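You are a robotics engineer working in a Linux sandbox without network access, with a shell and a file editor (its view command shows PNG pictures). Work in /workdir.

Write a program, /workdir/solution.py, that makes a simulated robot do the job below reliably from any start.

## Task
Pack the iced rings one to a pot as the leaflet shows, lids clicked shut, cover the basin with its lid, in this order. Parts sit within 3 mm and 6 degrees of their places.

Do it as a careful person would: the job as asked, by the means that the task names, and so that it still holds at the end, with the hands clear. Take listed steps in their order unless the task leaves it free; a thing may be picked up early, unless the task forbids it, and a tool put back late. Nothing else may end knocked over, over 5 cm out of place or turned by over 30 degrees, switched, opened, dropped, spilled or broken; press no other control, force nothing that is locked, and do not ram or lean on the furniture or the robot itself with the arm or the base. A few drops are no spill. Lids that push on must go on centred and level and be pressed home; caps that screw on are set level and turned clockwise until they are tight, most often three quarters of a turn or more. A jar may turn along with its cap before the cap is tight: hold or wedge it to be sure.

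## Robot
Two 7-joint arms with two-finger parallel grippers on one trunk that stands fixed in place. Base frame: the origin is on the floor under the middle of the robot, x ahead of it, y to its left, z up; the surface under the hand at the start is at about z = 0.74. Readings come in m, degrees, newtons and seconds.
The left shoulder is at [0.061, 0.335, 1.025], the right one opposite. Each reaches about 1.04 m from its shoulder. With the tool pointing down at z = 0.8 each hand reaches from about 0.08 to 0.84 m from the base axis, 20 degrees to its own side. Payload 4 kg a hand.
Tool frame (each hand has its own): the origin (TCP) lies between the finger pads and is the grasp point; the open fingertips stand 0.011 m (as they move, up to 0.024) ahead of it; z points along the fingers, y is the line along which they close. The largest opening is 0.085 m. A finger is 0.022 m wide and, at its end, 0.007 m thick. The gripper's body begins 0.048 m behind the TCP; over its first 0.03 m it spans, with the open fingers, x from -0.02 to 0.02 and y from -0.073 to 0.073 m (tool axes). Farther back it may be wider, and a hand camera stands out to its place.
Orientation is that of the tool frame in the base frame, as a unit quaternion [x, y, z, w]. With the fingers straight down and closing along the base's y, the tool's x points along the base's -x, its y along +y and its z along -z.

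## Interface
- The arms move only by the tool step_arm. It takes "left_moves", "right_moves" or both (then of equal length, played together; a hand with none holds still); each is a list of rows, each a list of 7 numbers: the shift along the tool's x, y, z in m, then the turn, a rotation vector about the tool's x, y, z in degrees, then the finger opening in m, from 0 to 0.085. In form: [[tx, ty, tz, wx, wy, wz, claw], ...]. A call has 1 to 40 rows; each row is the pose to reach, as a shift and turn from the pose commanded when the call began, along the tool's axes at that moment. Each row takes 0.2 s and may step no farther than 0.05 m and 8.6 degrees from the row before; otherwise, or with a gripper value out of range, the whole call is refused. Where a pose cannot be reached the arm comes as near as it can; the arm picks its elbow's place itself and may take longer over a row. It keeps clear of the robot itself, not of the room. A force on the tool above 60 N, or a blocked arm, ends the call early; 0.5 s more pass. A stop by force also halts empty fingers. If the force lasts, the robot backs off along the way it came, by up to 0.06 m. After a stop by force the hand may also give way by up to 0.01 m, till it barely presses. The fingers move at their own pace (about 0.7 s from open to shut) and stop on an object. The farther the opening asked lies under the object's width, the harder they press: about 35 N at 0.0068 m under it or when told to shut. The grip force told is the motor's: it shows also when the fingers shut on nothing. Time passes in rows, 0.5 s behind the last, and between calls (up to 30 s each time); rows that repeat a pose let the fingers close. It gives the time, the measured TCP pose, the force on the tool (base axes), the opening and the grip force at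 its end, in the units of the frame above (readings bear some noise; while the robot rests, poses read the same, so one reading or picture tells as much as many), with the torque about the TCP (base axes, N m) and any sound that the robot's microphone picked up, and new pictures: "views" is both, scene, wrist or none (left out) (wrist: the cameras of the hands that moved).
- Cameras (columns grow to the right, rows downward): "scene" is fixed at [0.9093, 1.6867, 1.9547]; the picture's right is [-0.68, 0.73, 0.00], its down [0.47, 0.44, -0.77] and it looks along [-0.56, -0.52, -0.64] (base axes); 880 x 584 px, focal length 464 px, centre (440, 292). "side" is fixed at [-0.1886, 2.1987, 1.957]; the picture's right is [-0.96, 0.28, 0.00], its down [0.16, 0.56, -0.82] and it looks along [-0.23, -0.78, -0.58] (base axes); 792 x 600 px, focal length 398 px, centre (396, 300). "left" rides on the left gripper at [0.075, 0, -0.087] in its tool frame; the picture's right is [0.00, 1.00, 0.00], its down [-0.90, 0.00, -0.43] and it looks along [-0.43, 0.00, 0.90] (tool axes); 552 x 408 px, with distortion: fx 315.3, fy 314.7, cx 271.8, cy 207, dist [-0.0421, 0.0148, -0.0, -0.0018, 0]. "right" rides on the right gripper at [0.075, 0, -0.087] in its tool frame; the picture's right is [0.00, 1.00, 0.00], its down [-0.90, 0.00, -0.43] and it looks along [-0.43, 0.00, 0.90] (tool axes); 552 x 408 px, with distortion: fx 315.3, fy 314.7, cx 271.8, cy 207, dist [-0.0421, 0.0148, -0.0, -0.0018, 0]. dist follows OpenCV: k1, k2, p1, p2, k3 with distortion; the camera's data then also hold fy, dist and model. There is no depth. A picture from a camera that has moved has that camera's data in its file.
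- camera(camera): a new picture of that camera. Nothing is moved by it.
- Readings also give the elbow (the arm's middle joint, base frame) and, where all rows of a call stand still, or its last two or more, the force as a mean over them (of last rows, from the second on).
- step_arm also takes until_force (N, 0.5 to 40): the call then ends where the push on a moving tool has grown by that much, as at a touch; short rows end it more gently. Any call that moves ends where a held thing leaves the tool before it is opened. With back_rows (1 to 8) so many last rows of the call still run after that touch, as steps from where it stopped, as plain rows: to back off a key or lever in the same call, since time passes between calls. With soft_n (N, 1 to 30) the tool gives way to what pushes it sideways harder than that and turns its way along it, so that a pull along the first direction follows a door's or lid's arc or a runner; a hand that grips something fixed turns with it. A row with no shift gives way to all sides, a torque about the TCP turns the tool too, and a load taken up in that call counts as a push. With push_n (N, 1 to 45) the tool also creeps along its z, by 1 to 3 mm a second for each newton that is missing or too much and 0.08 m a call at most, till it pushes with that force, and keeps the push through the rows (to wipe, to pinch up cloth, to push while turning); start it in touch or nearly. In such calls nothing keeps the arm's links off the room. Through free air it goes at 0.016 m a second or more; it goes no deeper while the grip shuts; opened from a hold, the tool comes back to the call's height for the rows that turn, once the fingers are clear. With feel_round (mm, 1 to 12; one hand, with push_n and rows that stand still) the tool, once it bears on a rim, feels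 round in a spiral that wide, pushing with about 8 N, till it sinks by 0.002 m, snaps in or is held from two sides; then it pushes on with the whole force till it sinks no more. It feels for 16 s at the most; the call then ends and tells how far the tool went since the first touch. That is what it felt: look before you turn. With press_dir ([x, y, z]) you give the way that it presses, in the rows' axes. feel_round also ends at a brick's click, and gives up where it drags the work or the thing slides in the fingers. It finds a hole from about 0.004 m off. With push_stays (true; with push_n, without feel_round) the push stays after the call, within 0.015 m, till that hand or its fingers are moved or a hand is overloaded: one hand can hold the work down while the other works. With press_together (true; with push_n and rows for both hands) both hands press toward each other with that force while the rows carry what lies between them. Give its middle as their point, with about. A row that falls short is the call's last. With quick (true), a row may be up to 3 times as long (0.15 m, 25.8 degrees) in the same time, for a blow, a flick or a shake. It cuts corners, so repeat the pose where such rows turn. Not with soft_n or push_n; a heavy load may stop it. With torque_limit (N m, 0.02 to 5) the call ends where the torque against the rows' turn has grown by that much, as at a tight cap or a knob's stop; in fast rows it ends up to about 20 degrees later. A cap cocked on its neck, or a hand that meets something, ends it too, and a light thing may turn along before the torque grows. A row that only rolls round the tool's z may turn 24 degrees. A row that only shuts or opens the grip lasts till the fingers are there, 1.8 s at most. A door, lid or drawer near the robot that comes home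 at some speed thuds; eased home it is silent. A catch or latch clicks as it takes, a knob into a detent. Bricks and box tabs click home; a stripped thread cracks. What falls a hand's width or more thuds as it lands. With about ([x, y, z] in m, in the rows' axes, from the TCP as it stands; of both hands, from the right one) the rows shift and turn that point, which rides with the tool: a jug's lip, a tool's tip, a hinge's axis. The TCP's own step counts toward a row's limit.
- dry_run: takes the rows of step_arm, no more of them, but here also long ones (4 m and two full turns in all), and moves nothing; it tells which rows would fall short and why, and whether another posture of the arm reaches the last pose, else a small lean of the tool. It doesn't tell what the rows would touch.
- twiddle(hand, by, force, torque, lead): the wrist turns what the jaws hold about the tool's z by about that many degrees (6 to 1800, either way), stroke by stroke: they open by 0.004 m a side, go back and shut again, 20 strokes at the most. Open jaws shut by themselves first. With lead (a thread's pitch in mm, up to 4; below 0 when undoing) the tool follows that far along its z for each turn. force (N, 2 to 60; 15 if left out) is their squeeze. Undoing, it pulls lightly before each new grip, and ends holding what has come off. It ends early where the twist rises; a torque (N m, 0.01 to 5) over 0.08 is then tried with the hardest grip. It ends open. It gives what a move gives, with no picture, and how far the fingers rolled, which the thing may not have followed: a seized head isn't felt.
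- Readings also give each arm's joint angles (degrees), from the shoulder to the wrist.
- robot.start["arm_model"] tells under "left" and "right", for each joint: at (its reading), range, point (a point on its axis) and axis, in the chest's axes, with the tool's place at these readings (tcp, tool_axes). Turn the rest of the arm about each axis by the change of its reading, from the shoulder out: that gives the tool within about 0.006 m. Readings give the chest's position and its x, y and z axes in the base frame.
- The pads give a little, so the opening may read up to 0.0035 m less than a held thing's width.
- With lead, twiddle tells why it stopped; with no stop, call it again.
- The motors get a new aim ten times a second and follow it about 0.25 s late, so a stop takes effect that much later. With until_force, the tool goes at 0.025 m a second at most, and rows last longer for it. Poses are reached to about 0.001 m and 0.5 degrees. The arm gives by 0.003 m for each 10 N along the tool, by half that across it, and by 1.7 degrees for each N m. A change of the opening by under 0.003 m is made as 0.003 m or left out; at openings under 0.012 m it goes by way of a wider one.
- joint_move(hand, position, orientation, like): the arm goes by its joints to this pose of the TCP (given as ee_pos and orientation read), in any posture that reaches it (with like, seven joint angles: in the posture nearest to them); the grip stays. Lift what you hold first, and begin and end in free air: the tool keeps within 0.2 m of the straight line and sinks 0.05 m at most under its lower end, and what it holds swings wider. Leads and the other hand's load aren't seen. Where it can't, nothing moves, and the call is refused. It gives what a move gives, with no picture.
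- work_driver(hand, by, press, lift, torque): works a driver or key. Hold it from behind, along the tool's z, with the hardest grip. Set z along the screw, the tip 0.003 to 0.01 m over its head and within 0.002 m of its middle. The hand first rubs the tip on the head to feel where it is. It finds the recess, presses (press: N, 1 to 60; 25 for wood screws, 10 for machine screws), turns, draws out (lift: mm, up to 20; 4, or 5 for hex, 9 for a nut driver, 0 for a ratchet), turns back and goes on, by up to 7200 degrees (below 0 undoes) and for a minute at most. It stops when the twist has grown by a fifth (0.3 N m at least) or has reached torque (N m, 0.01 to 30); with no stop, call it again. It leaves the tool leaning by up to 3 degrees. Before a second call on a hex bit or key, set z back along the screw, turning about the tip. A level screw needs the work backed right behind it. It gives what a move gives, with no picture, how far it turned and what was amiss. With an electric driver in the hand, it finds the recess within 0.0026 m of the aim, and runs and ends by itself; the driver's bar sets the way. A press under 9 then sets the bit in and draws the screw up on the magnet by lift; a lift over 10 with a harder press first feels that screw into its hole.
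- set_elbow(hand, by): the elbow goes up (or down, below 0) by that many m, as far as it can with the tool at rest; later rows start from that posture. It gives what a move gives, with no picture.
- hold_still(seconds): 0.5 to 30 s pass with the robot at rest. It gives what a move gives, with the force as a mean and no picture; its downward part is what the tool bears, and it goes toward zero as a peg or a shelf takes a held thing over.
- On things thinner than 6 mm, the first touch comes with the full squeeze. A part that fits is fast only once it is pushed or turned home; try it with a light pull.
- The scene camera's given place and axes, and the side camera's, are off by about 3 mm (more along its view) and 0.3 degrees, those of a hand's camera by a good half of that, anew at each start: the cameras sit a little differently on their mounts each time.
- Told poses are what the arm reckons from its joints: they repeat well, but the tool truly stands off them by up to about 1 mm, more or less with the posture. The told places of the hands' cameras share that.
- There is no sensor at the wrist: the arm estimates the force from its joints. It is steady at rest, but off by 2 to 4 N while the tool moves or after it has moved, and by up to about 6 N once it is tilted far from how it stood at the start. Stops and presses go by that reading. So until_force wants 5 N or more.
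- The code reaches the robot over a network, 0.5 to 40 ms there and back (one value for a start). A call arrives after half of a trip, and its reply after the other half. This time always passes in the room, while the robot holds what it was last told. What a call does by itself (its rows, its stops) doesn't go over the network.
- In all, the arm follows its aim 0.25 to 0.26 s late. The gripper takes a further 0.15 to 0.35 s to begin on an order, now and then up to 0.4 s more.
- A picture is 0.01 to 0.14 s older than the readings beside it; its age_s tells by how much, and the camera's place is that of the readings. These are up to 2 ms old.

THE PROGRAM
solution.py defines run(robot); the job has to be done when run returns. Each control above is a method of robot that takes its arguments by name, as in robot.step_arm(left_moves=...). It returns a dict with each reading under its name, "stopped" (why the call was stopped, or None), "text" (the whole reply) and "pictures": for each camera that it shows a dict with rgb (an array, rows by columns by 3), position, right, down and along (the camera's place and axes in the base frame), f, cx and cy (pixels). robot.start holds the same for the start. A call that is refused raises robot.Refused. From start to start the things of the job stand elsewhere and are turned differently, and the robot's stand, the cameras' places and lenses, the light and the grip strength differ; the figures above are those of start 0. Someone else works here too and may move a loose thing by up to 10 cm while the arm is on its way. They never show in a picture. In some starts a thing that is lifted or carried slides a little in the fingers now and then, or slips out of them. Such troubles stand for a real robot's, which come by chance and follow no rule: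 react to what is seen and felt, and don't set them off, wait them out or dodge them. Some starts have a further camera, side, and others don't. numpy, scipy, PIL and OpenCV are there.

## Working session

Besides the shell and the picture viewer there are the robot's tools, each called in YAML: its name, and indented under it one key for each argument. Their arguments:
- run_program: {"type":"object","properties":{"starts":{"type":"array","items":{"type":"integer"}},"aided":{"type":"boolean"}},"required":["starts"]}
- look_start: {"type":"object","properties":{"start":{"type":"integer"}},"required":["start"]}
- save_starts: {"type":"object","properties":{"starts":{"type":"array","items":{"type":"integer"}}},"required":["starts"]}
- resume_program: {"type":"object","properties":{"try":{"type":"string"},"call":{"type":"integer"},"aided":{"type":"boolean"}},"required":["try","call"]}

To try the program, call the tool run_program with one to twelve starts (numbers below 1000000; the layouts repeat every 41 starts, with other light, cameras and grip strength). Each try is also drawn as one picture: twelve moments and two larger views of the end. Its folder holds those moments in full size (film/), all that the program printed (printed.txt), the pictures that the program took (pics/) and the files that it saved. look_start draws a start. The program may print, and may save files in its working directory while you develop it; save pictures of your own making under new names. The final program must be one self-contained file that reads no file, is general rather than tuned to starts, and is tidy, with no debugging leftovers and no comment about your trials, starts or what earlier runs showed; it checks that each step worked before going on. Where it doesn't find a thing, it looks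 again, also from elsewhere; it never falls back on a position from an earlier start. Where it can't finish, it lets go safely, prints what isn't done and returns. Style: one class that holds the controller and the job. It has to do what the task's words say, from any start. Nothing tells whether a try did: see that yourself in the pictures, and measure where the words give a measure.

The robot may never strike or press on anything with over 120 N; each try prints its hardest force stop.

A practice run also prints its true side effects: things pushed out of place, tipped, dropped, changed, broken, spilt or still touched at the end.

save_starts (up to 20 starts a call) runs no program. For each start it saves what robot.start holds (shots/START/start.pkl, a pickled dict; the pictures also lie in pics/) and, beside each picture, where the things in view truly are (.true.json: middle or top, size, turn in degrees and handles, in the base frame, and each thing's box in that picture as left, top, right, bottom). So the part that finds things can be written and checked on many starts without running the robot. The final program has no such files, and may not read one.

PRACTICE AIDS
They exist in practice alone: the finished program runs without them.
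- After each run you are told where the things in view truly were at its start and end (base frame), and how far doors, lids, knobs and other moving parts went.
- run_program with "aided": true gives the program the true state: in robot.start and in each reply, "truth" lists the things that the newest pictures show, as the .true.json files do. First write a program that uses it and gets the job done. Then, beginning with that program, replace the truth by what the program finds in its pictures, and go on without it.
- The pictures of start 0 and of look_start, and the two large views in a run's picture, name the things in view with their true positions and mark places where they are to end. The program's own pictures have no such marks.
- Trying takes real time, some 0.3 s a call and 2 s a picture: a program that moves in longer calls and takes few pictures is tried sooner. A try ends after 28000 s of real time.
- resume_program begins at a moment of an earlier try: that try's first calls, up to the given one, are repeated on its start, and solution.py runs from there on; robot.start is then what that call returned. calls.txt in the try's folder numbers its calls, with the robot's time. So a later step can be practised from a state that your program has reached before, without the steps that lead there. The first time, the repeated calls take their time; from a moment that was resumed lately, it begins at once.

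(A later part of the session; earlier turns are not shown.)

```bash
cd /workdir; cat src/p5_job.py
```

```text
    # ------------------------------------------------------------------ taking and setting down

    def seize(self, hand, thing, place, grip, tolerance=0.004, shortfall=0.002):
        """From above the thing: goes down round it, grips it and checks the grip."""
        kind = thing.kind
        self.lower(hand, place @ grip)
        if self.short_of(hand, place @ grip) > shortfall:
            raise RuntimeError(f"something is in the way at the {kind.name}")
        self.move(hand, opening=kind.squeeze)
        if self.state[hand + "_finger_force"] < 2 or abs(self.state[hand + "_width"] - kind.width) > tolerance:
            raise RuntimeError(f"the {kind.name} is not properly in the fingers")
        held = inv(self.tool(hand)) @ place
        held[1, 3] = 0
        self.forget([thing])
        self.load = SimpleNamespace(thing=thing, hand=hand, held=held, source=self.tool(hand))

    def take(self, plan, free):
        """From above the thing: looks at it closely and grips it."""
        hand, thing, kind = plan.hand, plan.thing, plan.thing.kind
        turn = inv(thing.place) @ nudged(plan.place, thing.place[:3, 3] - plan.place[:3, 3])
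        hover = nudged(thing.place @ turn @ plan.grip, (kind.solids[-1].top + kind.depth + 0.012) * UP)
        view = self.lower(hand, hover, look=True)
        seen = self.fit(view, kind.model, thing.place, free)
        if self.short_of(hand, hover) > 0.003 or not seen.good or apart(seen.place, thing.place) > 0.006:
            raise RuntimeError(f"the {kind.name} is not where it was")
        self.seize(hand, thing, seen.place @ turn, plan.grip)
        self.taken.append(thing)

    def fetch(self, kind, goal, hand, icing=None):
        """Picks up a pot, a lid or a ring of that icing, in a grip that suits the goal."""
        for _ in range(4):
            things = self.gather(kind, icing, 1)
            if not things:
                raise RuntimeError(f"no {icing or 'loose'} {kind.name} is to be seen")
            plan = self.plan(things, goal, hand)
            self.last_seen = plan.place
            before = [thing.place for thing in self.loose(kind)]
            view = self.travel(plan.hand, plan.place @ plan.grip, opening=kind.gap, look=True)
            found = self.notice(view, kind, plan.place, 0.1)
            if not any(thing is plan.thing for thing in found):
                raise RuntimeError(f"the {kind.name} is not where it was")
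            if all(min(apart(thing.place, old) for old in before) < 0.004 for thing in found):
                break
        self.take(plan, "xy")

    def holding_at(self, goal):
        """The hand's pose that has the load at the goal."""
        load = self.load
        _, place = self.best_turn(load.hand, load.thing, goal, inv(load.held))
        if place is None:
            raise RuntimeError(f"the place of the {load.thing.kind.name} is out of reach")
        return place @ inv(load.held)

    def well_pose(self, well, height):
        """The pose at that height over a well's floor, in the middle of the well or of its pot."""
        pot = self.packed(POT, well)
        place = self.board.place @ pose((*well, height - WELL_DEPTH))
        return nudged(place, [*(pot.place - place)[:2, 3], 0]) if pot else place

    def see_pot(self, view, well):
        pot = self.packed(POT, well)
        seen = self.fit(self.unobstructed(view, pot), POT.model, pot.place, "xy", reach=5)
        if seen.good and apart(seen.place, pot.place) < 0.004:
            pot.place = seen.place

    def line_up(self, well, height, lift, model):
        """Brings the load to hover over a well; returns the hand's pose that has it at that height in the well."""
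        load, hand = self.load, self.load.hand
        for _ in range(4):
            tool = self.holding_at(self.well_pose(well, height))
            view = self.travel(hand, nudged(tool, pose(yaw=yaw_of(tool))[:3, 0] * -0.07), look=True)
            if not self.still_there(view, self.board):
                self.find_again(self.board, hand)
                continue
            if self.packed(POT, well):
                self.see_pot(view, well)
            goal = self.well_pose(well, height)
            hover = nudged(tool, goal[:3, 3] - (tool @ load.held)[:3, 3] + lift * UP)
            self.travel(hand, hover)
            view = self.lower(hand, hover, look=True)
            seen = self.fit(view, model, view.tool @ load.held, "xy", reach=14)
            if seen.good:
                load.held = inv(view.tool) @ seen.place
            if self.short_of(hand, hover) < 0.003 and self.still_there(view, self.board):
                return nudged(tool, goal[:3, 3] - (tool @ load.held)[:3, 3])
        raise RuntimeError(f"the {load.thing.kind.name} cannot be lined up with its place")

    def release(self):
        """Opens the fingers, takes them up and returns the view from there."""
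        load, self.load = self.load, None
        self.move(load.hand, self.tool(load.hand), opening=load.thing.kind.gap)
        return self.rise(load.hand, 0.045, look=True)

    def put_back(self):
        if self.load:
            hand, source = self.load.hand, self.load.source
            self.travel(hand, source)
            self.lower(hand, source)
            self.release()

    def retrieve(self, kind, stray, spot):
        """Grips a thing however it leans, rights it and sets it down at the spot."""
        hand, axis = self.home(kind)[1], stray[:3, 2]
        place = pose(stray[:3, 3] + kind.waist * (UP - axis))
        bearing = self.bearing(hand, place[:3, 3])
        leaning = SimpleNamespace(**vars(kind))
        leaning.depth = min(kind.waist + 0.011, kind.height - 0.0025)
        leaning.turns = [yaw for yaw in ROUND if abs(axis @ pose(yaw=yaw)[:3, 1]) < 0.18 + 0.03 * self.setbacks]
        halfway = 28 + lean_of(axis, max(leaning.turns, key=lambda yaw: np.cos(np.radians(yaw - bearing)))) / 2
        leaning.pitches = sorted(range(0, 61, 10), key=lambda pitch: abs(pitch - halfway))
        plan = self.plan([SimpleNamespace(kind=leaning, place=place)], None, hand)
        self.travel(plan.hand, plan.place @ plan.grip, opening=kind.gap)
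        self.seize(plan.hand, self.add(kind, spot), plan.place, plan.grip, tolerance=0.008, shortfall=0.006)
        self.rise(plan.hand, 0.03)
        pitch = lean_of(plan.grip[:3, 2], 0) - lean_of(axis, yaw_of(plan.place))
        self.load.held = inv(self.grip(leaning, np.clip(pitch, 5, 50), 0))
        self.load.source = self.holding_at(spot)
        self.put_back()

    def round_up(self, kind, icing):
        """After a setback: counts the things still to be packed, and brings one that has strayed back to its kind."""
        home, hand = self.home(kind)
        count = ICING.count(icing) if icing else len(WELLS)
        count -= sum(thing.kind is kind and thing.icing == icing and thing.well is not None for thing in self.things)
        self.gather(kind, icing, count)
        self.forget([thing for thing in self.loose(kind)
                     if (np.abs((inv(home.place) @ thing.place)[:2, 3]) > home.kind.solids[0].half - 0.015).any()
                     or (self.setbacks > 1 and apart(thing.place, self.last_seen) < 0.02)])
        spots = [thing.place for thing in self.taken if thing.kind is kind]
        if spots and sum(thing.icing == icing for thing in self.loose(kind)) < count:
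            stray = self.trace(kind, hand, home.place @ pose((kind.kept, 0, 0)))
            if stray is not None:
                self.last_seen = stray
                self.retrieve(kind, stray, max(reversed(spots), key=lambda spot: min(
                    [0.08] + [apart(spot, thing.place) for thing in self.loose(kind)])))
                self.forget(self.loose(kind))
        self.park()

    def recover(self):
        """Frees the hand and takes it up; only the sign, which cannot stand by itself, stays in the fingers."""
        at_limit = "out of reach" in self.state["text"]
        self.forget(self.loose(POT) + self.loose(LID) + self.loose(RING))
        if self.busy and not self.load:
            self.move(self.busy, self.tool(self.busy), opening=min(OPEN, self.state[self.busy + "_width"] + 0.01))
        if self.load and self.load.thing.kind is not SIGN:
            self.put_back()
        if self.busy:
            self.travel(self.busy, nudged(self.aim[self.busy], 0.03 * UP))
        if self.busy and at_limit:
            self.unfold(self.busy, POSTURE[self.busy])

    # ------------------------------------------------------------------ the job

    def get_ready(self):
        self.things = []
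        self.board = self.tray = self.basin = self.cover = None
        self.board = self.add(BOARD, self.find(BOARD, "right", (0.64, -0.12), radius=0.35))

    def survey(self):
        self.things = [self.board]
        board = self.board.place
        self.basin = self.add(BASIN, self.find(BASIN, "left", apply(board, (-0.1, 0.33, 0))))
        self.cover = self.add(COVER, self.find(COVER, "left", apply(board, (-0.16, 0.05, 0))))
        self.tray = self.add(TRAY, self.find(TRAY, "right", apply(board, (-0.1, -0.26, 0))))
        self.add(SIGN, self.sign_home())
        self.rightmost = min(self.rightmost, self.tray.place[1, 3] - 0.2)

    def inspect(self, well):
        """A view from right above a well, where a pot's glossy floor mirrors no lamp, or from in front of the slot."""
        def look():
            middle = self.well_pose(well, 0)[:3, 3]
            tool = pose(middle, self.bearing("right", middle)) @ pose((-0.045 * (well == SLOT), 0, 0), pitch=40)
            return self.travel("right", tool, opening=OPEN, look=True)

        view = look()
        if self.still_there(view, self.board):
            return view
        self.find_again(self.board, "right")
        return look()

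    def seated(self, view, kind, well):
        """The pose of the pot, ring or lid in its place at the well, if the view shows it there."""
        model, height, play = {"pot": (EMPTY_POT, POT.height, 0.003), "lid": (LID_ON_POT, LID_TOP, 0.002),
                               "ring": (RING_IN_POT, POT_FLOOR + RING.height, 0.006)}[kind.name]
        if kind is not POT:
            self.see_pot(view, well)
        if kind is RING:  # The pot's floor may glare as white as icing, so its edge is left out.
            edge = apply(self.well_pose(well, POT_FLOOR), circle(0.0225, 0, UP)[:, 0])
            view = self.hiding(view, np.stack([edge, np.roll(edge, 1, axis=0)], axis=1), margin=1)
        goal = self.well_pose(well, height)
        seen = self.fit(view, model, goal, "xy")
        if seen.good and seen.shown > 0.5 and apart(seen.place, goal) < play:
            return seen.place
        return goal if kind is LID and self.clicks else None

    def bring(self, kind, well, carry, icing=None):
        """Has a thing carried to the well unless it is there already; returns its pose as seen there."""
        place = self.seated(self.inspect(well), kind, well) if self.setbacks else None
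        if place is None:
            if self.setbacks:
                self.round_up(kind, icing)
            carry()
            self.last_seen = self.well_pose(well, 0)
            place = self.seated(self.release(), kind, well)
        if place is None:
            raise RuntimeError(f"the {kind.name} does not sit in its place")
        return place

    def set_pot(self, well):
        def carry():
            self.fetch(POT, self.well_pose(well, POT.height), "right")
            for _ in range(3):
                tool = self.line_up(well, POT.height, WELL_DEPTH + 0.008, EMPTY_POT)
                self.lower(self.busy, nudged(tool, -0.001 * UP), stride=0.003)
                if self.short_of(self.busy, tool) < 0.006:
                    return
            raise RuntimeError("the pot does not go into its well")

        self.add(POT, self.bring(POT, well, carry), well=well)

    def drag(self, hand, ring, goal):
        """Draws a ring along to the goal, with the shut fingertips in its hole; returns the view afterwards."""
        start = self.aim[hand]
        tool = self.touching(start, ring[:3, 3] + 0.006 * UP)
        self.move(hand, nudged(tool, 0.015 * UP), opening=0, stride=0.02, settle=5)
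        self.lower(hand, tool, force=6, stride=0.002)
        self.move(hand, nudged(self.aim[hand], [*(goal - ring)[:2, 3], 0]), stride=0.001)
        self.rise(hand, 0.015)
        return self.move(hand, start, opening=RING.gap, stride=0.02, settle=5, look=True)

    def centre_ring(self, well, place):
        """Drags the ring to the middle of its pot, which may at first slide along; returns the ring's pose."""
        for _ in range(5):
            if apart(place, self.well_pose(well, 0)) < 0.0012:
                break
            place = self.seated(self.drag(self.busy, place, self.well_pose(well, 0)), RING, well)
            if place is None:
                raise RuntimeError("the ring has left its place")
        if apart(place, self.well_pose(well, 0)) > 0.003:
            raise RuntimeError("the ring stays off the middle")
        return place

    def set_ring(self, well, icing):
        def carry():
            over_rim = POT.height + RING.depth + 0.002
            self.fetch(RING, self.well_pose(well, over_rim), "left", icing)
            tool = self.line_up(well, over_rim, 0.008, RING_IN_POT)
            self.lower(self.busy, tool, stride=0.003)

        self.add(RING, self.centre_ring(well, self.bring(RING, well, carry, icing)), well=well, icing=icing)

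    def press(self, hand, lid, force):
        """Presses a lid's middle with the shut fingertips; returns the view afterwards.

        The arm yields outwards under the load, so it aims a little inwards to push straight down.
        """
        start = self.aim[hand]
        tool = self.touching(start, lid[:3, 3])
        down = apply(pose(yaw=self.bearing(hand, lid[:3, 3]), pitch=-14), -UP)
        self.move(hand, nudged(tool, 0.02 * UP), opening=0, stride=0.02, settle=5)
        self.lower(hand, nudged(tool, 0.002 * UP))
        self.move(hand, settle=14, push_n=force, press_dir=(down @ (tool @ FLIP)[:3, :3]).tolist())
        self.move(hand, nudged(self.aim[hand], -0.05 * down), stride=0.02)
        return self.move(hand, start, opening=LID.gap, stride=0.02, settle=5, look=True)

    def turn_over(self, place, well):
        """Takes a lid off its pot and passes it to the left hand, which grips it from the other side and lays it on."""
        plan = self.plan([self.add(LID, place)], None, "right")
        self.travel("right", plan.place @ plan.grip, opening=LID.gap)
        self.seize("right", plan.thing, plan.place, plan.grip)
        load, grip = self.load, self.grip(LID, 36, -90)
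        self.travel("right", PARKED["right"])
        self.move("right", PASSING @ inv(load.held))
        turned = self.tool("right") @ load.held @ pose(-LID.height * UP) @ FLIP
        before = turned @ pose(0.07 * UP) @ grip
        self.move("left", before, opening=LID.gap)
        self.move("left", turned @ grip, stride=0.006)
        self.move("left", opening=LID.squeeze)
        load.hand, load.held = "left", inv(grip)
        self.move("right", opening=LID.gap)
        self.move("left", before, REST["left"])
        load.source = self.line_up(well, LID_TOP, 0.012, LID_ON_POT)
        self.put_back()

    def set_lid(self, well):
        def carry():
            ring = self.seated(self.inspect(well), RING, well)
            if ring is not None and apart(ring, self.well_pose(well, 0)) > 0.0018:
                self.centre_ring(well, ring)
            self.park()
            self.fetch(LID, self.well_pose(well, LID_TOP), "right")
            tool = self.line_up(well, LID_TOP, 0.012, LID_ON_POT)
            self.lower(self.busy, nudged(tool, -0.0015 * UP), stride=0.003)

        self.clicks = self.clicks if self.setbacks else 0
        place = self.bring(LID, well, carry)
        for force in (16, 24, 32):
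            view = self.press(self.busy, place, force)
            place = self.seated(view, LID, well)
            if place is None:
                raise RuntimeError("the lid has left its place")
            if self.clicks:
                self.add(LID, place, well=well)
                return
        if self.fit(view, LID_ON_POT, place, "xy").support < 0.8:  # Upside down, a lid shows no grey rim.
            rim = self.fit(view, LID_ON_POT, nudged(place, 0.01 * UP), "xy").place
            self.turn_over(nudged(rim, -0.005 * UP), well)
        raise RuntimeError("the lid does not click shut")

    def sign_home(self):
        return self.standing(SIGN, self.tray.place @ pose((SIGN.kept, 0, 0)))

    def sign_goal(self):
        return self.board.place @ pose((*SLOT, SIGN.height - WELL_DEPTH))

    def slotted(self, view):
        """The sign's pose if it stands in its slot, whose play lets it lean a little."""
        for lean in (0, -4.5, 4.5):
            goal = self.sign_goal() @ pose((0, 0, -0.055), pitch=lean) @ pose((0, 0, 0.055))
            seen = self.fit(view, SIGN_FACE, goal, "xy", reach=5)
            if seen.good and seen.shown > 0.6 and apart(seen.place, goal) < 0.0025:
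                return goal
        return None

    def trace_sign(self):
        fallen = self.trace(FALLEN_SIGN, "right", self.sign_home())
        if fallen is None:
            raise RuntimeError("the sign is not to be seen")
        self.last_seen = fallen
        return fallen @ pose((SIGN.height / 2, 0, 0), pitch=-90) @ pose(yaw=180 * (fallen[1, 1] < 0))

    def plan_sign(self, sign, pitches, downs):
        """The best grip on a sign's side edges, so far down from its top, or None if no hand reaches it."""
        kind = SimpleNamespace(**{**vars(SIGN), "pitches": [pitch for pitch in pitches if 0 < pitch < 66], "depth": 0})
        things = []
        for down in downs:
            place = pose(apply(sign, (0, 0, -down)), yaw_of(sign))
            room = place[2, 3] - self.standing(FALLEN_SIGN, place)[2, 3]
            things.append(SimpleNamespace(kind=kind, place=nudged(place, -np.clip(room, 0.001, 0.007) * UP)))
        try:
            return self.plan(things, None, "right")
        except RuntimeError:
            return None

    def regrip_sign(self, sign):
        """Grips the sign however it lies. Unless that grip suits the slot, lays it on the tray, top towards the robot.

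        From there the hand, rolled half round, takes it in the grip that does.
        """
        spot = pose(apply(self.tray.place, (0.06, 0.03, TRAY.floor)))
        lean = lean_of(sign[:3, 2], yaw_of(sign))
        rolled = lean > 80 and apart(sign, spot) < 0.07
        plan = self.plan_sign(sign, lean + np.array(SIGN.pitches) * (-1 if rolled else 1), (0.02, 0.012))
        suits = plan and self.clearance([plan.place @ plan.grip], SIGN.gap, None)[0] > 0
        if not suits:
            plan = self.plan_sign(sign, (25, 35, 15, 45, 5), (0.02, 0.012, 0.03, 0.04, 0.05))
        if plan is None:
            raise RuntimeError("no hand reaches the sign")
        hand, roll = plan.hand, pose(yaw=180 if rolled and suits else 0)
        self.travel(hand, plan.place @ plan.grip @ roll, opening=SIGN.gap)
        self.seize(hand, SimpleNamespace(kind=SIGN), plan.place, plan.grip @ roll, shortfall=0.008)
        self.load.held = self.load.held @ inv(plan.place) @ sign @ roll
        self.rise(hand, 0.025)
        if not suits:
            angle = lean_of(plan.grip[:3, 2], 0) - lean
            tool = pose(spot[:3, 3] + 0.017 * UP, self.bearing(hand, spot[:3, 3]), np.clip(90 - abs(angle), 5, 35))
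            self.load.source = tool @ pose(yaw=180 if angle > 0 else 0)
            self.park()
            self.put_back()
            self.last_seen = spot
            self.park()

    def take_sign(self):
        """Takes the sign from its stand, if it is there."""
        if self.setbacks:
            self.find_again(self.tray, "right")
        stand = self.sign_home()
        view = self.overlook("right", stand[:3, 3], 0.2 + 0.03 * self.setbacks, yaw_of(stand), 45)
        place = self.spot(view, SIGN, stand, 0.03 + 0.03 * self.setbacks)
        self.forget(self.loose(SIGN))
        self.last_seen = stand
        if place is not None:
            seen = self.fit(view, SIGN_FACE, place, "xyvw")
            plan = self.plan([self.add(SIGN, seen.place if seen.good else place)], self.sign_goal(), "right")
            self.travel(plan.hand, plan.place @ plan.grip, opening=SIGN.gap)
            self.take(plan, "xyw")
            self.rise(plan.hand, 0.025)

    def see_sign(self, view):
        """Notes how the sign sits in the fingers."""
        slides = sorted(itertools.product((-0.004, 0, 0.004), [0], np.arange(-0.018, 0.013, 0.003)), key=norm)
        fits = [self.fit(self.unmasked(view), SIGN_FACE, nudged(view.tool @ self.load.held, slide), "xyzvw", reach=5)
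                for slide in slides]
        seen = max(fits, key=lambda seen: round(seen.overall, 1))
        if seen.good:
            self.load.held = inv(view.tool) @ seen.place

    def aim_sign(self):
        """Holds the sign just beyond its slot, where both show; returns the hand's pose that has it in the slot."""
        load = self.load
        beyond = self.sign_goal() @ pose((0.005, 0, WELL_DEPTH + 0.004))
        view = self.lower(load.hand, beyond @ inv(load.held), look=True)
        self.see_sign(view)
        slot = self.fit(self.unobstructed(view), SLOT_ALONE, self.board.place, reach=5)
        if slot.good and slot.shown > 0.5:
            self.shift(self.board, slot.place)
        return self.sign_goal() @ inv(load.held)

    def insert_sign(self):
        hand = self.load.hand
        view = self.travel(hand, nudged(self.holding_at(self.sign_goal()), (-0.06, 0, 0)), look=True)
        self.see_sign(view)
        if not self.still_there(view, self.board):
            self.find_again(self.board, hand)
        self.travel(hand, self.holding_at(self.sign_goal()))
        for offset in (0, 0, -0.0006, 0.0006, -0.0012, 0.0012):
            tool = nudged(self.aim_sign(), (offset, 0, 0))
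            self.rise(hand, max(0, WELL_DEPTH + 0.004 - (self.aim[hand] - tool)[2, 3]))
            self.see_sign(self.lower(hand, nudged(tool, -0.002 * UP), stride=0.002, force=6, look=True))
            foot = apply(self.tool(hand) @ self.load.held, -SIGN.height * UP)
            if foot[2] < self.board.place[2, 3] - WELL_DEPTH / 2:
                self.move(hand, nudged(self.tool(hand), 0.0012 * UP))
                return
            self.rise(hand, 0.008)
        raise RuntimeError("the sign does not go into its slot")

    def set_sign(self):
        if not any(thing.kind is SIGN for thing in self.taken):
            self.take_sign()
        sign = None if self.load else self.slotted(self.inspect(SLOT))
        for attempt in range(6):
            if sign is not None and (apart(sign, self.sign_goal()) < 0.001 or attempt > 1):
                self.add(SIGN, sign, well=SLOT)
                return
            if not self.load:
                self.regrip_sign(self.trace_sign() if sign is None else sign)
            if self.load:
                self.insert_sign()
                self.last_seen = self.sign_goal()
                sign = self.slotted(self.release())
                sign = self.slotted(self.inspect(SLOT)) if sign is None else sign
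        raise RuntimeError("the sign does not stand in its slot")

    def peer_past(self, view, thing):
        """A view from where, at about the same height, most of a thing's edge shows past the load."""
        view, points = self.unobstructed(view), apply(thing.place, thing.kind.model.points)
        shifts = itertools.product(np.arange(-0.18, 0.01, 0.02), np.arange(-0.16, 0.17, 0.02), [0.02])
        tools = [self.within_reach(view.hand, nudged(view.tool, shift)) for shift in shifts]
        shown = [self.sample(view.free, self.project(view, points - (tool - view.tool)[:3, 3])[None]).sum()
                 for tool in tools]
        return self.travel(view.hand, tools[np.argmax(shown)], stride=0.02, look=True)

    def covered(self):
        """Whether the basin lid's knob shows in the middle of the basin."""
        view = self.overlook("left", self.basin.place[:3, 3], 0.38, pitch=24)
        seat = self.fit(view, BASIN.model, self.basin.place, reach=5)
        knob = self.fit(view, KNOB, nudged(self.basin.place, COVER_SEAT * UP), "xy")
        return (seat.good and knob.good and apart(knob.place, seat.place) < 0.003
                and self.colour(view, nudged(knob.place, 0.037 * UP)) == "blue")

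    def retrieve_cover(self):
        """Unless the basin lid lies flat on the table, finds its knob and lays it back where it was."""
        home = self.cover.place
        if self.spot(self.overlook("left", home[:3, 3], 0.45), COVER, home, 0.15) is not None:
            return
        knob = self.trace(STRAY_KNOB, "left", home)
        if knob is None:
            raise RuntimeError("the basin lid is not to be seen")
        self.last_seen = knob
        view = self.overlook("left", knob[:3, 3], 0.4)
        fits = [self.fit(view, UNDER_KNOB, knob @ pose(yaw=yaw), "w", reach=24) for yaw in range(0, 180, 6)]
        place = max(fits, key=lambda seen: seen.overall).place @ pose((0, 0, -0.041))
        plan = self.plan([SimpleNamespace(kind=COVER, place=place)], home, "left")
        self.travel(plan.hand, nudged(plan.place @ plan.grip, 0.06 * UP), opening=COVER.gap + 0.01)
        self.seize(plan.hand, self.cover, plan.place, plan.grip, shortfall=0.007)
        self.load.source = self.holding_at(home)
        self.rise(plan.hand, 0.07)
        self.put_back()
        self.park()

    def lower_cover(self):
        """Lowers the basin lid into its seat, after a look at how it hangs from where it hides the basin."""
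        load, hand, seat = self.load, self.load.hand, nudged(self.basin.place, COVER_SEAT * UP)
        for _ in range(3):
            view = self.travel(hand, nudged(self.holding_at(seat), 0.11 * UP), stride=0.02, look=True)
            seen = self.fit(view, COVER.model, view.tool @ load.held, "xyzuvw", reach=14)
            if seen.overall > 0.7 * seen.shown:
                load.held = inv(view.tool) @ seen.place
            tool = self.holding_at(seat)
            self.lower(hand, nudged(tool, 0.008 * UP))
            self.lower(hand, nudged(tool, -0.004 * UP), stride=0.002)
            if abs(self.short_of(hand, tool)) < 0.002:
                return
        raise RuntimeError("the basin lid does not sink into its seat")

    def set_cover(self):
        if self.setbacks:
            self.retrieve_cover()
        self.find_again(self.basin, "left")
        self.find_again(self.cover, "left")
        plan = self.plan([self.cover], self.basin.place, "left")
        hand = plan.hand
        view = self.travel(hand, nudged(plan.place @ plan.grip, 0.12 * UP), opening=COVER.gap, look=True)
        if not self.still_there(view, self.cover):
            raise RuntimeError("the basin lid is not where it was")
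        self.take(plan, "xyw")
        view = self.travel(hand, self.holding_at(self.basin.place), stride=0.02, look=True)
        if not self.still_there(self.peer_past(view, self.basin), self.basin):
            raise RuntimeError("the basin is not where it was")
        self.lower_cover()
        self.last_seen = self.basin.place
        self.release()
        if not self.covered():
            raise RuntimeError("the basin lid does not sit in its seat")

    def persist(self, name, step):
        """Carries a step out, and after a setback tries it again."""
        for self.setbacks in range(9):
            try:
                if self.setbacks:
                    self.recover()
                if not self.load:
                    self.park()
                step()
                return True
            except (RuntimeError, self.robot.Refused) as setback:
                print(f"{name}: {setback}")
        return False

    def work(self):
        steps = [("find the board", self.get_ready)]
        steps += [(f"check the {hand} camera", partial(self.calibrate, hand)) for hand in ("right", "left")]
        steps += [("find the tray and the basin", self.survey)]
        steps += [(f"set pot {n}", partial(self.set_pot, well)) for n, well in enumerate(WELLS, 1)]
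        steps += [(f"fill pot {n + 1}", partial(self.set_ring, WELLS[n], ICING[n])) for n in (3, 4, 5, 0, 1, 2)]
        steps += [(f"shut pot {n}", partial(self.set_lid, well)) for n, well in enumerate(WELLS, 1)]
        steps += [("set the sign up", self.set_sign), ("cover the basin", self.set_cover)]
        while steps and self.persist(*steps[0]):
            steps.pop(0)
        self.persist("clear the hands", lambda: (self.put_back(), self.park()))
        print("Not done: " + ", ".join(name for name, _ in steps) + "." if steps else "The job is done.")


def run(robot):
    Packer(robot).work()
```

```bash
cd /workdir; cat src/p2_control.py src/p3_vision.py
```

```text
class Packer:
    """The controller and the job."""

    def __init__(self, robot):
        self.robot = robot
        self.state = robot.start
        self.aim = {hand: self.tool(hand) for hand in SHOULDER}
        self.opening = dict.fromkeys(SHOULDER, OPEN)
        self.mount = dict.fromkeys(SHOULDER, np.eye(4))
        self.busy = None
        self.load = None
        self.last_seen = np.eye(4)
        self.taken = []
        self.clicks = 0
        self.things = []
        self.board = self.tray = self.basin = self.cover = None
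        self.rightmost = -0.37
        self.setbacks = 0
        self.chance = np.random.default_rng(0)

    # ------------------------------------------------------------------ moving

    def tool(self, hand):
        turn = Rotation.from_quat(self.state[hand + "_orientation"]).as_rotvec()
        return nudged(np.eye(4), self.state[hand + "_ee_pos"], turn) @ FLIP

    @staticmethod
    def within_reach(hand, tool):
        """The pose, shifted level as far as the wrist needs it."""
        arm = apply(tool, WRIST) - SHOULDER[hand]
        length = np.sqrt(max(np.clip(norm(arm), *REACH) ** 2 - arm[2] ** 2, 0))
        return nudged(tool, [*(arm[:2] * (length / norm(arm[:2]) - 1)), 0])

    def move(self, hand, *way, opening=None, look=False, stride=0.04, settle=3, **options):
        """Leads the hand through the poses, easing in and out of each; returns the view at the end if asked."""
        self.opening[hand] = self.opening[hand] if opening is None else opening
        poses = [self.aim[hand]]
        for start, goal in zip([self.aim[hand], *way], way):
            shift, turn = change(start, goal)
            count = int(np.ceil(np.pi / 2 * max(norm(shift) / stride, np.degrees(norm(turn)) / 8) - 0.01))
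            for share in (1 - np.cos(np.pi * np.arange(1, count + 1) / max(count, 1))) / 2:
                row = self.within_reach(hand, nudged(start, share * shift, share * turn))
                step = change(poses[-1], row)[0]
                parts = int(norm(step) / 0.048) + 1
                poses += [nudged(row, -step * left / parts) for left in reversed(range(parts))]
        poses = poses[1:] + poses[-1:] * settle
        while poses:
            rows, poses = poses[:40], poses[40:]
            self.play(hand, rows, views="wrist" if look and not poses else "none", **options)
            if self.state["stopped"]:
                break
        if look:
            picture = self.state["pictures"].get(hand) or self.robot.camera(camera=hand)["pictures"][hand]
            return self.make_view(hand, picture)
        return None

    def play(self, hand, poses, **options):
        """Sends one call of rows, keeps track of the commanded pose and checks that all went as asked."""
        axes = (self.aim[hand] @ FLIP)[:3, :3]
        steps = [change(self.aim[hand], goal) for goal in poses]
        rows = [[*map(float, shift @ axes), *map(float, np.degrees(turn @ axes)), float(self.opening[hand])]
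                for shift, turn in steps]
        self.state = self.robot.step_arm(**{hand + "_moves": rows}, **options)
        shift, turn = change(poses[-1], self.tool(hand))
        trust = 1 if self.state["stopped"] or norm(shift) > 0.002 else 0.4
        self.aim[hand] = nudged(poses[-1], trust * shift, trust * turn)
        self.clicks += "snap" in self.state["text"]
        if self.load and self.state[self.load.hand + "_finger_force"] < 1.5:
            self.last_seen, self.load = self.tool(self.load.hand) @ self.load.held, None
            raise RuntimeError("the load has left the fingers")
        if "out of reach" in self.state["text"]:
            raise RuntimeError(f"the {hand} hand fell short")
        if self.state["stopped"] and "push_n" not in options and "as much as was asked" not in self.state["stopped"]:
            raise RuntimeError(f"the {hand} hand was stopped")

    def lower(self, hand, goal, look=False, force=7, stride=0.006):
        """Moves level to the goal and then down to it, but stops at a touch."""
        above = nudged(goal, (self.aim[hand][2, 3] - goal[2, 3]) * UP)
        return self.move(hand, above, goal, look=look, stride=stride, until_force=force)

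    def short_of(self, hand, goal):
        return self.tool(hand)[2, 3] - goal[2, 3]

    def rise(self, hand, by, **options):
        return self.move(hand, nudged(self.aim[hand], by * UP), stride=0.02, **options)

    def travel(self, hand, goal, **options):
        """Takes the hand up and over everything, to the goal or, if that is low, to the place above it."""
        if self.busy != hand or (hand == "right" and self.swings_out(goal)):
            self.engage(hand)
        hang = 0.03
        if self.load:
            tool = self.aim[hand]
            hang = tool[2, 3] - (tool @ self.load.held)[2, 3] + self.load.thing.kind.height
        way = [nudged(end, max(0, HEADROOM + hang - end[2, 3]) * UP) for end in (self.aim[hand], goal)]
        if abs(yaw_of(inv(way[0]) @ way[1])) > 150:  # Half a roll goes the way for which the last joint has room.
            way.insert(1, way[0] @ pose(yaw=-90 * np.sign(self.state[hand + "_joint angles"][6])))
        return self.move(hand, *way, settle=4, **options)

    def swings_out(self, goal):
        """Whether the right elbow might come near the wall on the way to the goal."""
        now, then = (self.bearing("right", end[:3, 3]) for end in (self.aim["right"], goal))
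        return then < 25 and (now > max(20, then + 15) or self.state["right_elbow"][1] < SHOULDER["right"][1])

    def park(self):
        if self.busy:
            self.travel(self.busy, PARKED[self.busy])
            self.busy = None

    def engage(self, hand):
        """Readies both arms for one's work. The right one works with its elbow inwards, away from the wall."""
        self.park()
        self.unfold(OTHER[hand], ELBOW_UP)
        self.unfold(hand, POSTURE[hand])
        self.busy = hand

    def unfold(self, hand, posture):
        """Brings the arm, from free air, to its rest pose, if it can in a posture like that one."""
        goal = REST[hand] @ FLIP
        try:
            self.state = self.robot.joint_move(hand=hand, position=goal[:3, 3].tolist(), like=posture,
                                               orientation=Rotation.from_matrix(goal[:3, :3]).as_quat().tolist())
            self.aim[hand] = self.tool(hand)
        except self.robot.Refused:
            self.move(hand, REST[hand])

    @staticmethod
    def bearing(hand, point):
        return np.degrees(np.arctan2(*(point - SHOULDER[hand])[1::-1]))

    def overlook(self, hand, point, distance, yaw=0.0, pitch=25.5):
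        """A view of the point, with the point clear above the fingers in the picture."""
        turn = pose(yaw=yaw, pitch=pitch)
        camera = CAMERA + distance * SIGHT + [0.1 * distance, 0, 0]
        goal = nudged(turn, point - apply(turn, camera))
        beyond = max(0, self.rightmost - goal[1, 3], self.rightmost - apply(goal, WRIST)[1])
        opening = None if self.load and self.load.hand == hand else OPEN
        return self.travel(hand, nudged(goal, (0, beyond, 0)), opening=opening, look=True)

    # ------------------------------------------------------------------ planning grips

    @staticmethod
    def grip(kind, pitch, flat):
        """The hand's pose in the frame of the thing that it holds."""
        tip, turn = fingertip(kind.width), pose(yaw=flat, pitch=pitch)
        middle = apply(turn, [-0.011 * min(1, pitch / 40), 0, -tip])
        lowest = apply(turn, [-0.011, 0, -tip])
        return nudged(turn, [-middle[0], -middle[1], -lowest[2] - kind.depth])

    @staticmethod
    def touching(tool, point):
        """The pose shifted so that the lowest edge of the shut fingertips is at the point."""
        return nudged(tool, point - apply(tool, [-0.011, 0, -fingertip(0)]))

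    def clearance(self, tools, opening, ignore):
        """For each pose, the least distance between the gripper and the known things."""
        points = [a + share * (b - a) for part in gripper(opening) for a, b in itertools.combinations(part, 2)
                  if a[0] == b[0] or a[1] == b[1] for share in (0, 0.33, 0.67, 1)]
        points += [(0.04 * np.cos(a), 0.04 * np.sin(a), z) for a in np.radians(ROUND[::2]) for z in (0.075, 0.1)]
        points = np.unique(np.round(points, 5), axis=0)
        points = np.array([apply(tool, points) for tool in tools])
        least = np.full(len(tools), 0.02)
        for thing in self.things:
            if thing is ignore or apart(thing.place, tools[0]) > 0.14 + norm(thing.kind.solids[0].half):
                continue
            local = apply(inv(thing.place), points)
            for solid in thing.kind.solids:
                aside, above = outside(solid, local), local[..., 2] - solid.top
                gap = np.hypot(np.maximum(aside, 0), np.maximum(above, 0)) + np.minimum(np.maximum(aside, above), 0)
                least = np.minimum(least, gap.min(1))
        return least

    def best_turn(self, hand, thing, place, grip):
        """The cost and the pose of the easiest way to hold a thing at that place."""
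        options, spare = [], 0.002 if self.load else 0.012
        for turn in thing.kind.turns:
            turned = place @ pose(yaw=turn)
            tool = turned @ grip
            wrist = apply(tool, WRIST)
            twist = (yaw_of(tool) - self.bearing(hand, place[:3, 3]) + 180) % 360 - 180
            if (REACH[0] + spare < norm(wrist - SHOULDER[hand]) < REACH[1] - spare and abs(twist) < 85
                    and wrist[1] > self.rightmost):
                options.append((twist, turned, tool))
        if not options:
            return np.inf, None
        twists, places, tools = zip(*options)
        tightness = np.maximum(0.007 - self.clearance(tools, thing.kind.gap, thing), 0)
        costs = (np.array(twists) / 40) ** 2 + (tightness / 0.002) ** 2
        costs += 0.5 * self.setbacks * self.chance.random(len(costs))
        return costs.min(), places[costs.argmin()]

    def plan(self, things, goal, usual_hand):
        """Chooses the thing, the hand and the grip with which one of the things gets to the goal most easily."""
        kind, best, least = things[0].kind, None, np.inf
        for hand, (rank, pitch), flat in itertools.product(
                sorted(SHOULDER, key=lambda hand: hand != usual_hand), enumerate(kind.pitches), kind.flats):
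            grip, cost = self.grip(kind, pitch, flat), 0.3 * rank + 8 * (hand != usual_hand)
            if cost < least and goal is not None:
                cost += self.best_turn(hand, things[0], goal, grip)[0]
            for thing in things:
                if cost < least:
                    more, place = self.best_turn(hand, thing, thing.place, grip)
                    if cost + more < least:
                        best, least = SimpleNamespace(thing=thing, hand=hand, grip=grip, place=place), cost + more
        if best is None:
            raise RuntimeError(f"no hand reaches both the {kind.name} and its place")
        return best

    # ------------------------------------------------------------------ pictures

    def make_view(self, hand, picture):
        """The picture with its camera's pose and a mask of the pixels that the fingers leave free."""
        axes = np.array([picture["right"], picture["down"], picture["along"]], float).T
        told = nudged(np.eye(4), picture["position"], Rotation.from_matrix(axes).as_rotvec())
        view = SimpleNamespace(
            hand=hand, told=told, camera=told @ self.mount[hand], tool=self.tool(hand),
            image=cv2.GaussianBlur(picture["rgb"].astype(np.float32), (0, 0), 0.7),
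            free=np.zeros(picture["rgb"].shape[:2], np.uint8),
            focal=np.array([picture["f"], picture.get("fy", picture["f"])]),
            centre=np.array([picture["cx"], picture["cy"]]), lens=picture.get("dist", np.zeros(5)))
        view.free[3:-28, 3:-3] = 1
        return self.hiding(view, [apply(view.tool, part) for part in gripper(self.state[hand + "_width"])])

    @staticmethod
    def unmasked(view):
        return SimpleNamespace(**{**vars(view), "free": np.ones_like(view.free)})

    def hiding(self, view, bodies, margin=5):
        """The view without the pixels of these convex bodies."""
        free = view.free.copy()
        for points in bodies:
            hull = cv2.convexHull(self.project(view, points).clip(-3000, 3000).astype(np.int32))
            cv2.fillConvexPoly(free, hull, 0)
            cv2.polylines(free, [hull], True, 0, 2 * margin)
        return SimpleNamespace(**{**vars(view), "free": free})

    @staticmethod
    def body(kind, place):
        solid = kind.solids[0]
        outline = loop(*solid.half, solid.radius, solid.top, UP, foot=(0, -solid.top - kind.height), spacing=0.004)
        return apply(place, np.vstack(outline[:, :2]))

    @staticmethod
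    def project(view, points, camera=None):
        camera = view.camera if camera is None else camera
        local = (points - camera[:3, 3]) @ camera[:3, :3]
        depth = np.maximum(local[..., 2], 1e-3)
        x, y = (local[..., 0] / depth).clip(-3, 3), (local[..., 1] / depth).clip(-3, 3)
        k1, k2, p1, p2 = view.lens[:4]
        r = x * x + y * y
        gain = 1 + k1 * r + k2 * r * r
        bent = [x * gain + 2 * p1 * x * y + p2 * (r + 2 * x * x), y * gain + p1 * (r + 2 * y * y) + 2 * p2 * x * y]
        return np.stack(bent, -1) * view.focal + view.centre

    @staticmethod
    def sample(image, pixels):
        pixels = pixels.astype(np.float32)
        return cv2.remap(image, pixels[..., 0], pixels[..., 1], cv2.INTER_LINEAR)

    def edges(self, view, model, place, reach):
        """Seeks each of the model's edge points across its edge, within reach pixels."""
        points = apply(place, model.points)
        pixels = self.project(view, points)
        along = self.project(view, points + 1e-4 * model.tangents @ place[:3, :3].T) - pixels
        along /= norm(along, axis=1, keepdims=True) + 1e-12
        out = np.c_[-along[:, 1], along[:, 0]]
        feet = self.project(view, apply(place, model.feet))
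        lower = (((feet - pixels) * out).sum(1) > 0)[:, None]
        pixels = np.where(lower, feet, pixels)
        steps = np.arange(-reach - 1.5, reach + 1.51, 0.5)
        track = pixels[:, None] + steps[None, :, None] * out[:, None]
        profile = np.mean([self.sample(view.image, track + k * along[:, None]) for k in (-2, -1, 0, 1, 2)], 0)
        profile = np.einsum("nsc,nc->ns", profile, model.colours)
        fall = (profile[:, :-4] - profile[:, 4:]) / 2
        rows, best = np.arange(len(points)), fall[:, 1:-1].argmax(1) + 1
        before, peak, after = fall[rows, best - 1], fall[rows, best], fall[rows, best + 1]
        bend = np.minimum(before - 2 * peak + after, -1e-6)
        offset = steps[best + 2] + 0.25 * np.clip((before - after) / bend, -1, 1)
        shown = self.sample(view.free, pixels[None])[0] > 0
        found = shown & (peak > model.contrast) & (peak >= np.maximum(before, after))
        found &= self.sample(view.free, (pixels + offset[:, None] * out)[None])[0] > 0
        return SimpleNamespace(points=np.where(lower, model.feet, model.points), out=out, offset=offset,
                               pixels=pixels + offset[:, None] * out, shown=shown, found=found)

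    def misfit(self, view, edges, place, camera=None):
        error = ((self.project(view, apply(place, edges.points), camera) - edges.pixels) * edges.out).sum(1)
        return error[edges.found]

    def fit(self, view, model, place, free="xyw", reach=8):
        """Refines a pose along the free axes (x, y, z and turns u, v, w about them).

        Tells the share of the model's edge that shows, and the share of that which the picture bears out.
        """
        scale = np.array([axis in free for axis in "xyzuvw"]) * [1e-3, 1e-3, 1e-3, 1e-2, 1e-2, 1e-2]
        basis = np.diag(scale)[scale > 0]
        rough = model.rough * view.focal[0] / norm((place - view.camera)[:3, 3])

        def changed(values):
            return nudged(place, *np.split(values @ basis, 2))

        for width in [w for w in (24, 14, 8, 5) if w <= reach] + [3, 2]:
            edges = self.edges(view, model, place, width + rough)
            if edges.found.sum() >= 8:
                place = changed(least_squares(
                    lambda values: np.r_[self.misfit(view, edges, changed(values)), 0.1 * values],
                    np.zeros(len(basis)), loss="cauchy", f_scale=0.25 * width * model.slack + rough, max_nfev=20).x)
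        edges = self.edges(view, model, place, 3 + rough)
        borne_out = edges.found & (np.abs(edges.offset) < model.slack + rough)
        support = min([borne_out[part & edges.shown].mean() for part in model.parts
                       if edges.shown[part].sum() >= min(12, part.sum())], default=0.0)
        return SimpleNamespace(place=place, shown=edges.shown.mean(), support=support, good=support >= model.needs,
                               overall=borne_out.mean())

    def search(self, view, model, near, radius, yaws=(0,), count=1, blur=1.0):
        """The level poses within the radius at which the picture's edges match the model best."""
        cell, size = 0.0015, norm(model.points[:, :2], axis=1).max()
        half, margin = int((radius + size) / cell) + 2, int(size / cell) + 2
        xs = np.arange(-half, half + 1) * cell
        grid = np.stack([*np.meshgrid(xs, xs, indexing="ij"), np.zeros((len(xs),) * 2)], -1)
        pixels = self.project(view, grid + near[:3, 3] + np.median(model.points[:, 2]) * UP)
        plan = cv2.GaussianBlur(self.sample(view.image, pixels), (0, 0), blur)
        free = cv2.erode(self.sample(view.free, pixels), np.ones((5, 5), np.uint8))
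        fields = []
        for colour in np.unique(model.colours, axis=0):
            slope = np.stack(np.gradient(plan @ colour.astype(np.float32)), -1)
            slope *= (free / np.sqrt((slope ** 2).sum(-1) + (model.contrast / blur) ** 2))[..., None]
            fields.append(((model.colours == colour).all(1), slope.astype(np.float32)))
        scores = []
        for yaw in yaws:
            turn, score = pose(yaw=yaw)[:2, :2], 0
            for chosen, slope in fields:
                kernel = np.zeros((2 * margin + 1, 2 * margin + 1, 2), np.float32)
                cells = np.rint(model.points[chosen, :2] @ turn.T / cell).astype(int) + margin
                np.add.at(kernel, tuple(cells.T), -model.normals[chosen, :2] @ turn.T / len(model.points))
                score = score + cv2.matchTemplate(slope, kernel, cv2.TM_CCORR)
            scores.append(score)
        score, best_yaw = np.max(scores, 0), np.argmax(scores, 0)
        grid = grid[margin:-margin, margin:-margin]
        score[norm(grid, axis=-1) > radius] = -1
        places = []
        while len(places) < count and score.max() > 0.1:
            peak = np.unravel_index(score.argmax(), score.shape)
            places.append(pose(near[:3, 3] + grid[peak], yaws[best_yaw[peak]]))
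            score[norm(grid - grid[peak], axis=-1) < min(size, 0.03)] = -1
        return places

    def outline(self, view, circles, poses):
        """For each pose (position, tilt and spin), a hoop's pixels and its normals there as complex numbers."""
        turns = tilted(poses[:, 3:]).as_matrix().swapaxes(1, 2)
        points = poses[:, None, :3] + circles.points @ turns
        pixels = self.project(view, points) @ [1, 1j]
        out = 1j * (self.project(view, points + 1e-4 * circles.tangents @ turns) @ [1, 1j] - pixels)
        out *= np.sign((out.conj() * (pixels - pixels.mean(1, keepdims=True))).real) / (np.abs(out) + 1e-12)
        pixels += out * circles.tube * view.focal[0] / norm(points - view.camera[:3, 3], axis=-1)
        return np.stack([pixels.real, pixels.imag], -1), -np.sign(circles.tube) * out if circles.tube else out ** 2

    def unexplained(self, view, kind):
        """The directions of those edges in the view that no known thing accounts for.

        A ring and the sign are paler than what lies round them, the knob is blue, a pot is amber,
        and a lid is a faint line on grey.
        """
        free, palest = view.free.copy(), view.image.min(2, keepdims=True)
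        if kind.hoops[0].tube:
            image, grain = palest, 32
        elif kind is STRAY_KNOB:
            image, grain = view.image, 4
            free &= cv2.dilate((image[..., 2] > 1.5 * image[..., 0]).astype(np.uint8), np.ones((5, 5)))
        elif kind is POT:
            image, grain = view.image, 8
            free &= cv2.dilate((image @ [1, 1, -2] > 0.5 * image.sum(2)).astype(np.uint8), np.ones((7, 7)))
        else:
            image, grain = view.image - cv2.GaussianBlur(view.image, (0, 0), 1), 0.5
            free &= cv2.dilate((palest > 0.55 * view.image).all(2).astype(np.uint8), np.ones((3, 3)))
        for thing in self.things:
            if thing.kind in {"ring": [RING], "sign": []}.get(kind.name, [POT, LID]):
                poses = np.r_[change(np.eye(4), thing.place)][None]
                lines = [self.outline(view, circles, poses)[0][0] for circles in thing.kind.hoops]
                cv2.polylines(free, [line.round().astype(np.int32) for line in lines], True, 0, 3)
        down, right = np.gradient(image, axis=(0, 1))
        slope, energy = right + 1j * down, (right ** 2 + down ** 2).sum(2)
        energy = np.maximum(energy, 0.5 * cv2.dilate(energy, np.ones((3, 3)))) + grain
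        field = slope.sum(2) / np.sqrt(energy) if kind.hoops[0].tube else (slope ** 2).sum(2) / energy
        return np.stack([field.real, field.imag], -1) * free[..., None]

    def scan(self, views, kind, near):
        """The pose, at any height and tilt, in which a thing best fits the views' unexplained edges, and how well."""
        fields, count = [self.unexplained(view, kind) for view in views], 160000

        def likeness(poses, fields):
            scores = []
            for view, field in zip(views, fields):
                pixels, normals = map(np.hstack, zip(*[self.outline(view, circles, poses) for circles in kind.hoops]))
                scores.append((self.sample(field, pixels) @ [1, 1j] * normals.conj()).real.mean(1))
            oddness = norm(np.c_[(poses[:, :2] - near[:2]) / 0.13, poses[:, 3:5] / 1.8], axis=1)
            return (np.mean(scores, 0) + np.min(scores, 0)) / (2 + oddness ** 2)

        tilts = np.radians(kind.steepest) * self.chance.random(count) ** 2 * np.exp(6.28j * self.chance.random(count))
        heights = TABLE + kind.height + self.chance.uniform(-0.001, 0.05, count)
        spins = self.chance.normal(np.pi * (np.arange(count) % 2), 0.5) * kind.spins
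        poses = np.c_[self.chance.normal(near[:2], 0.035, (count, 2)), heights, tilts.real, tilts.imag, spins]
        spread = np.array([7e-4, 7e-4, 7e-4, 0.06, 0.06, 0.03 * kind.spins])
        for keep, blur in (1000, 3), (500, 2.2), (200, 1.5), (60, 1), (20, 0.7), (10, 0.5), (1, 0.5):
            blurred = [cv2.GaussianBlur(field, (0, 0), blur) for field in fields]
            scores = np.hstack([likeness(poses[at:at + 1000], blurred) for at in range(0, len(poses), 1000)])
            poses = poses[np.argsort(-scores)]
            cells = np.round(poses / np.repeat([0.003, 0.3], 3) / blur)
            poses = poses[np.sort(np.unique(cells, axis=0, return_index=True)[1])[:keep]]
            steps = self.chance.normal(0, blur * spread, (39, len(poses), 6))
            flipped = np.c_[poses[:, :3], poses[:, 3:] * (1 - np.pi / norm(poses[:, 3:], axis=1, keepdims=True))]
            if kind.spins:
                flipped = poses + [0, 0, 0, 0, 0, np.pi]
            poses = np.vstack([poses, *(poses + steps), *(flipped + steps)])
            poses = poses[norm(poses[:, 3:5], axis=1) <= np.radians(kind.steepest)]
        return nudged(np.eye(4), poses[0, :3], tilted(poses[0, 3:]).as_rotvec()), scores.max()
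```

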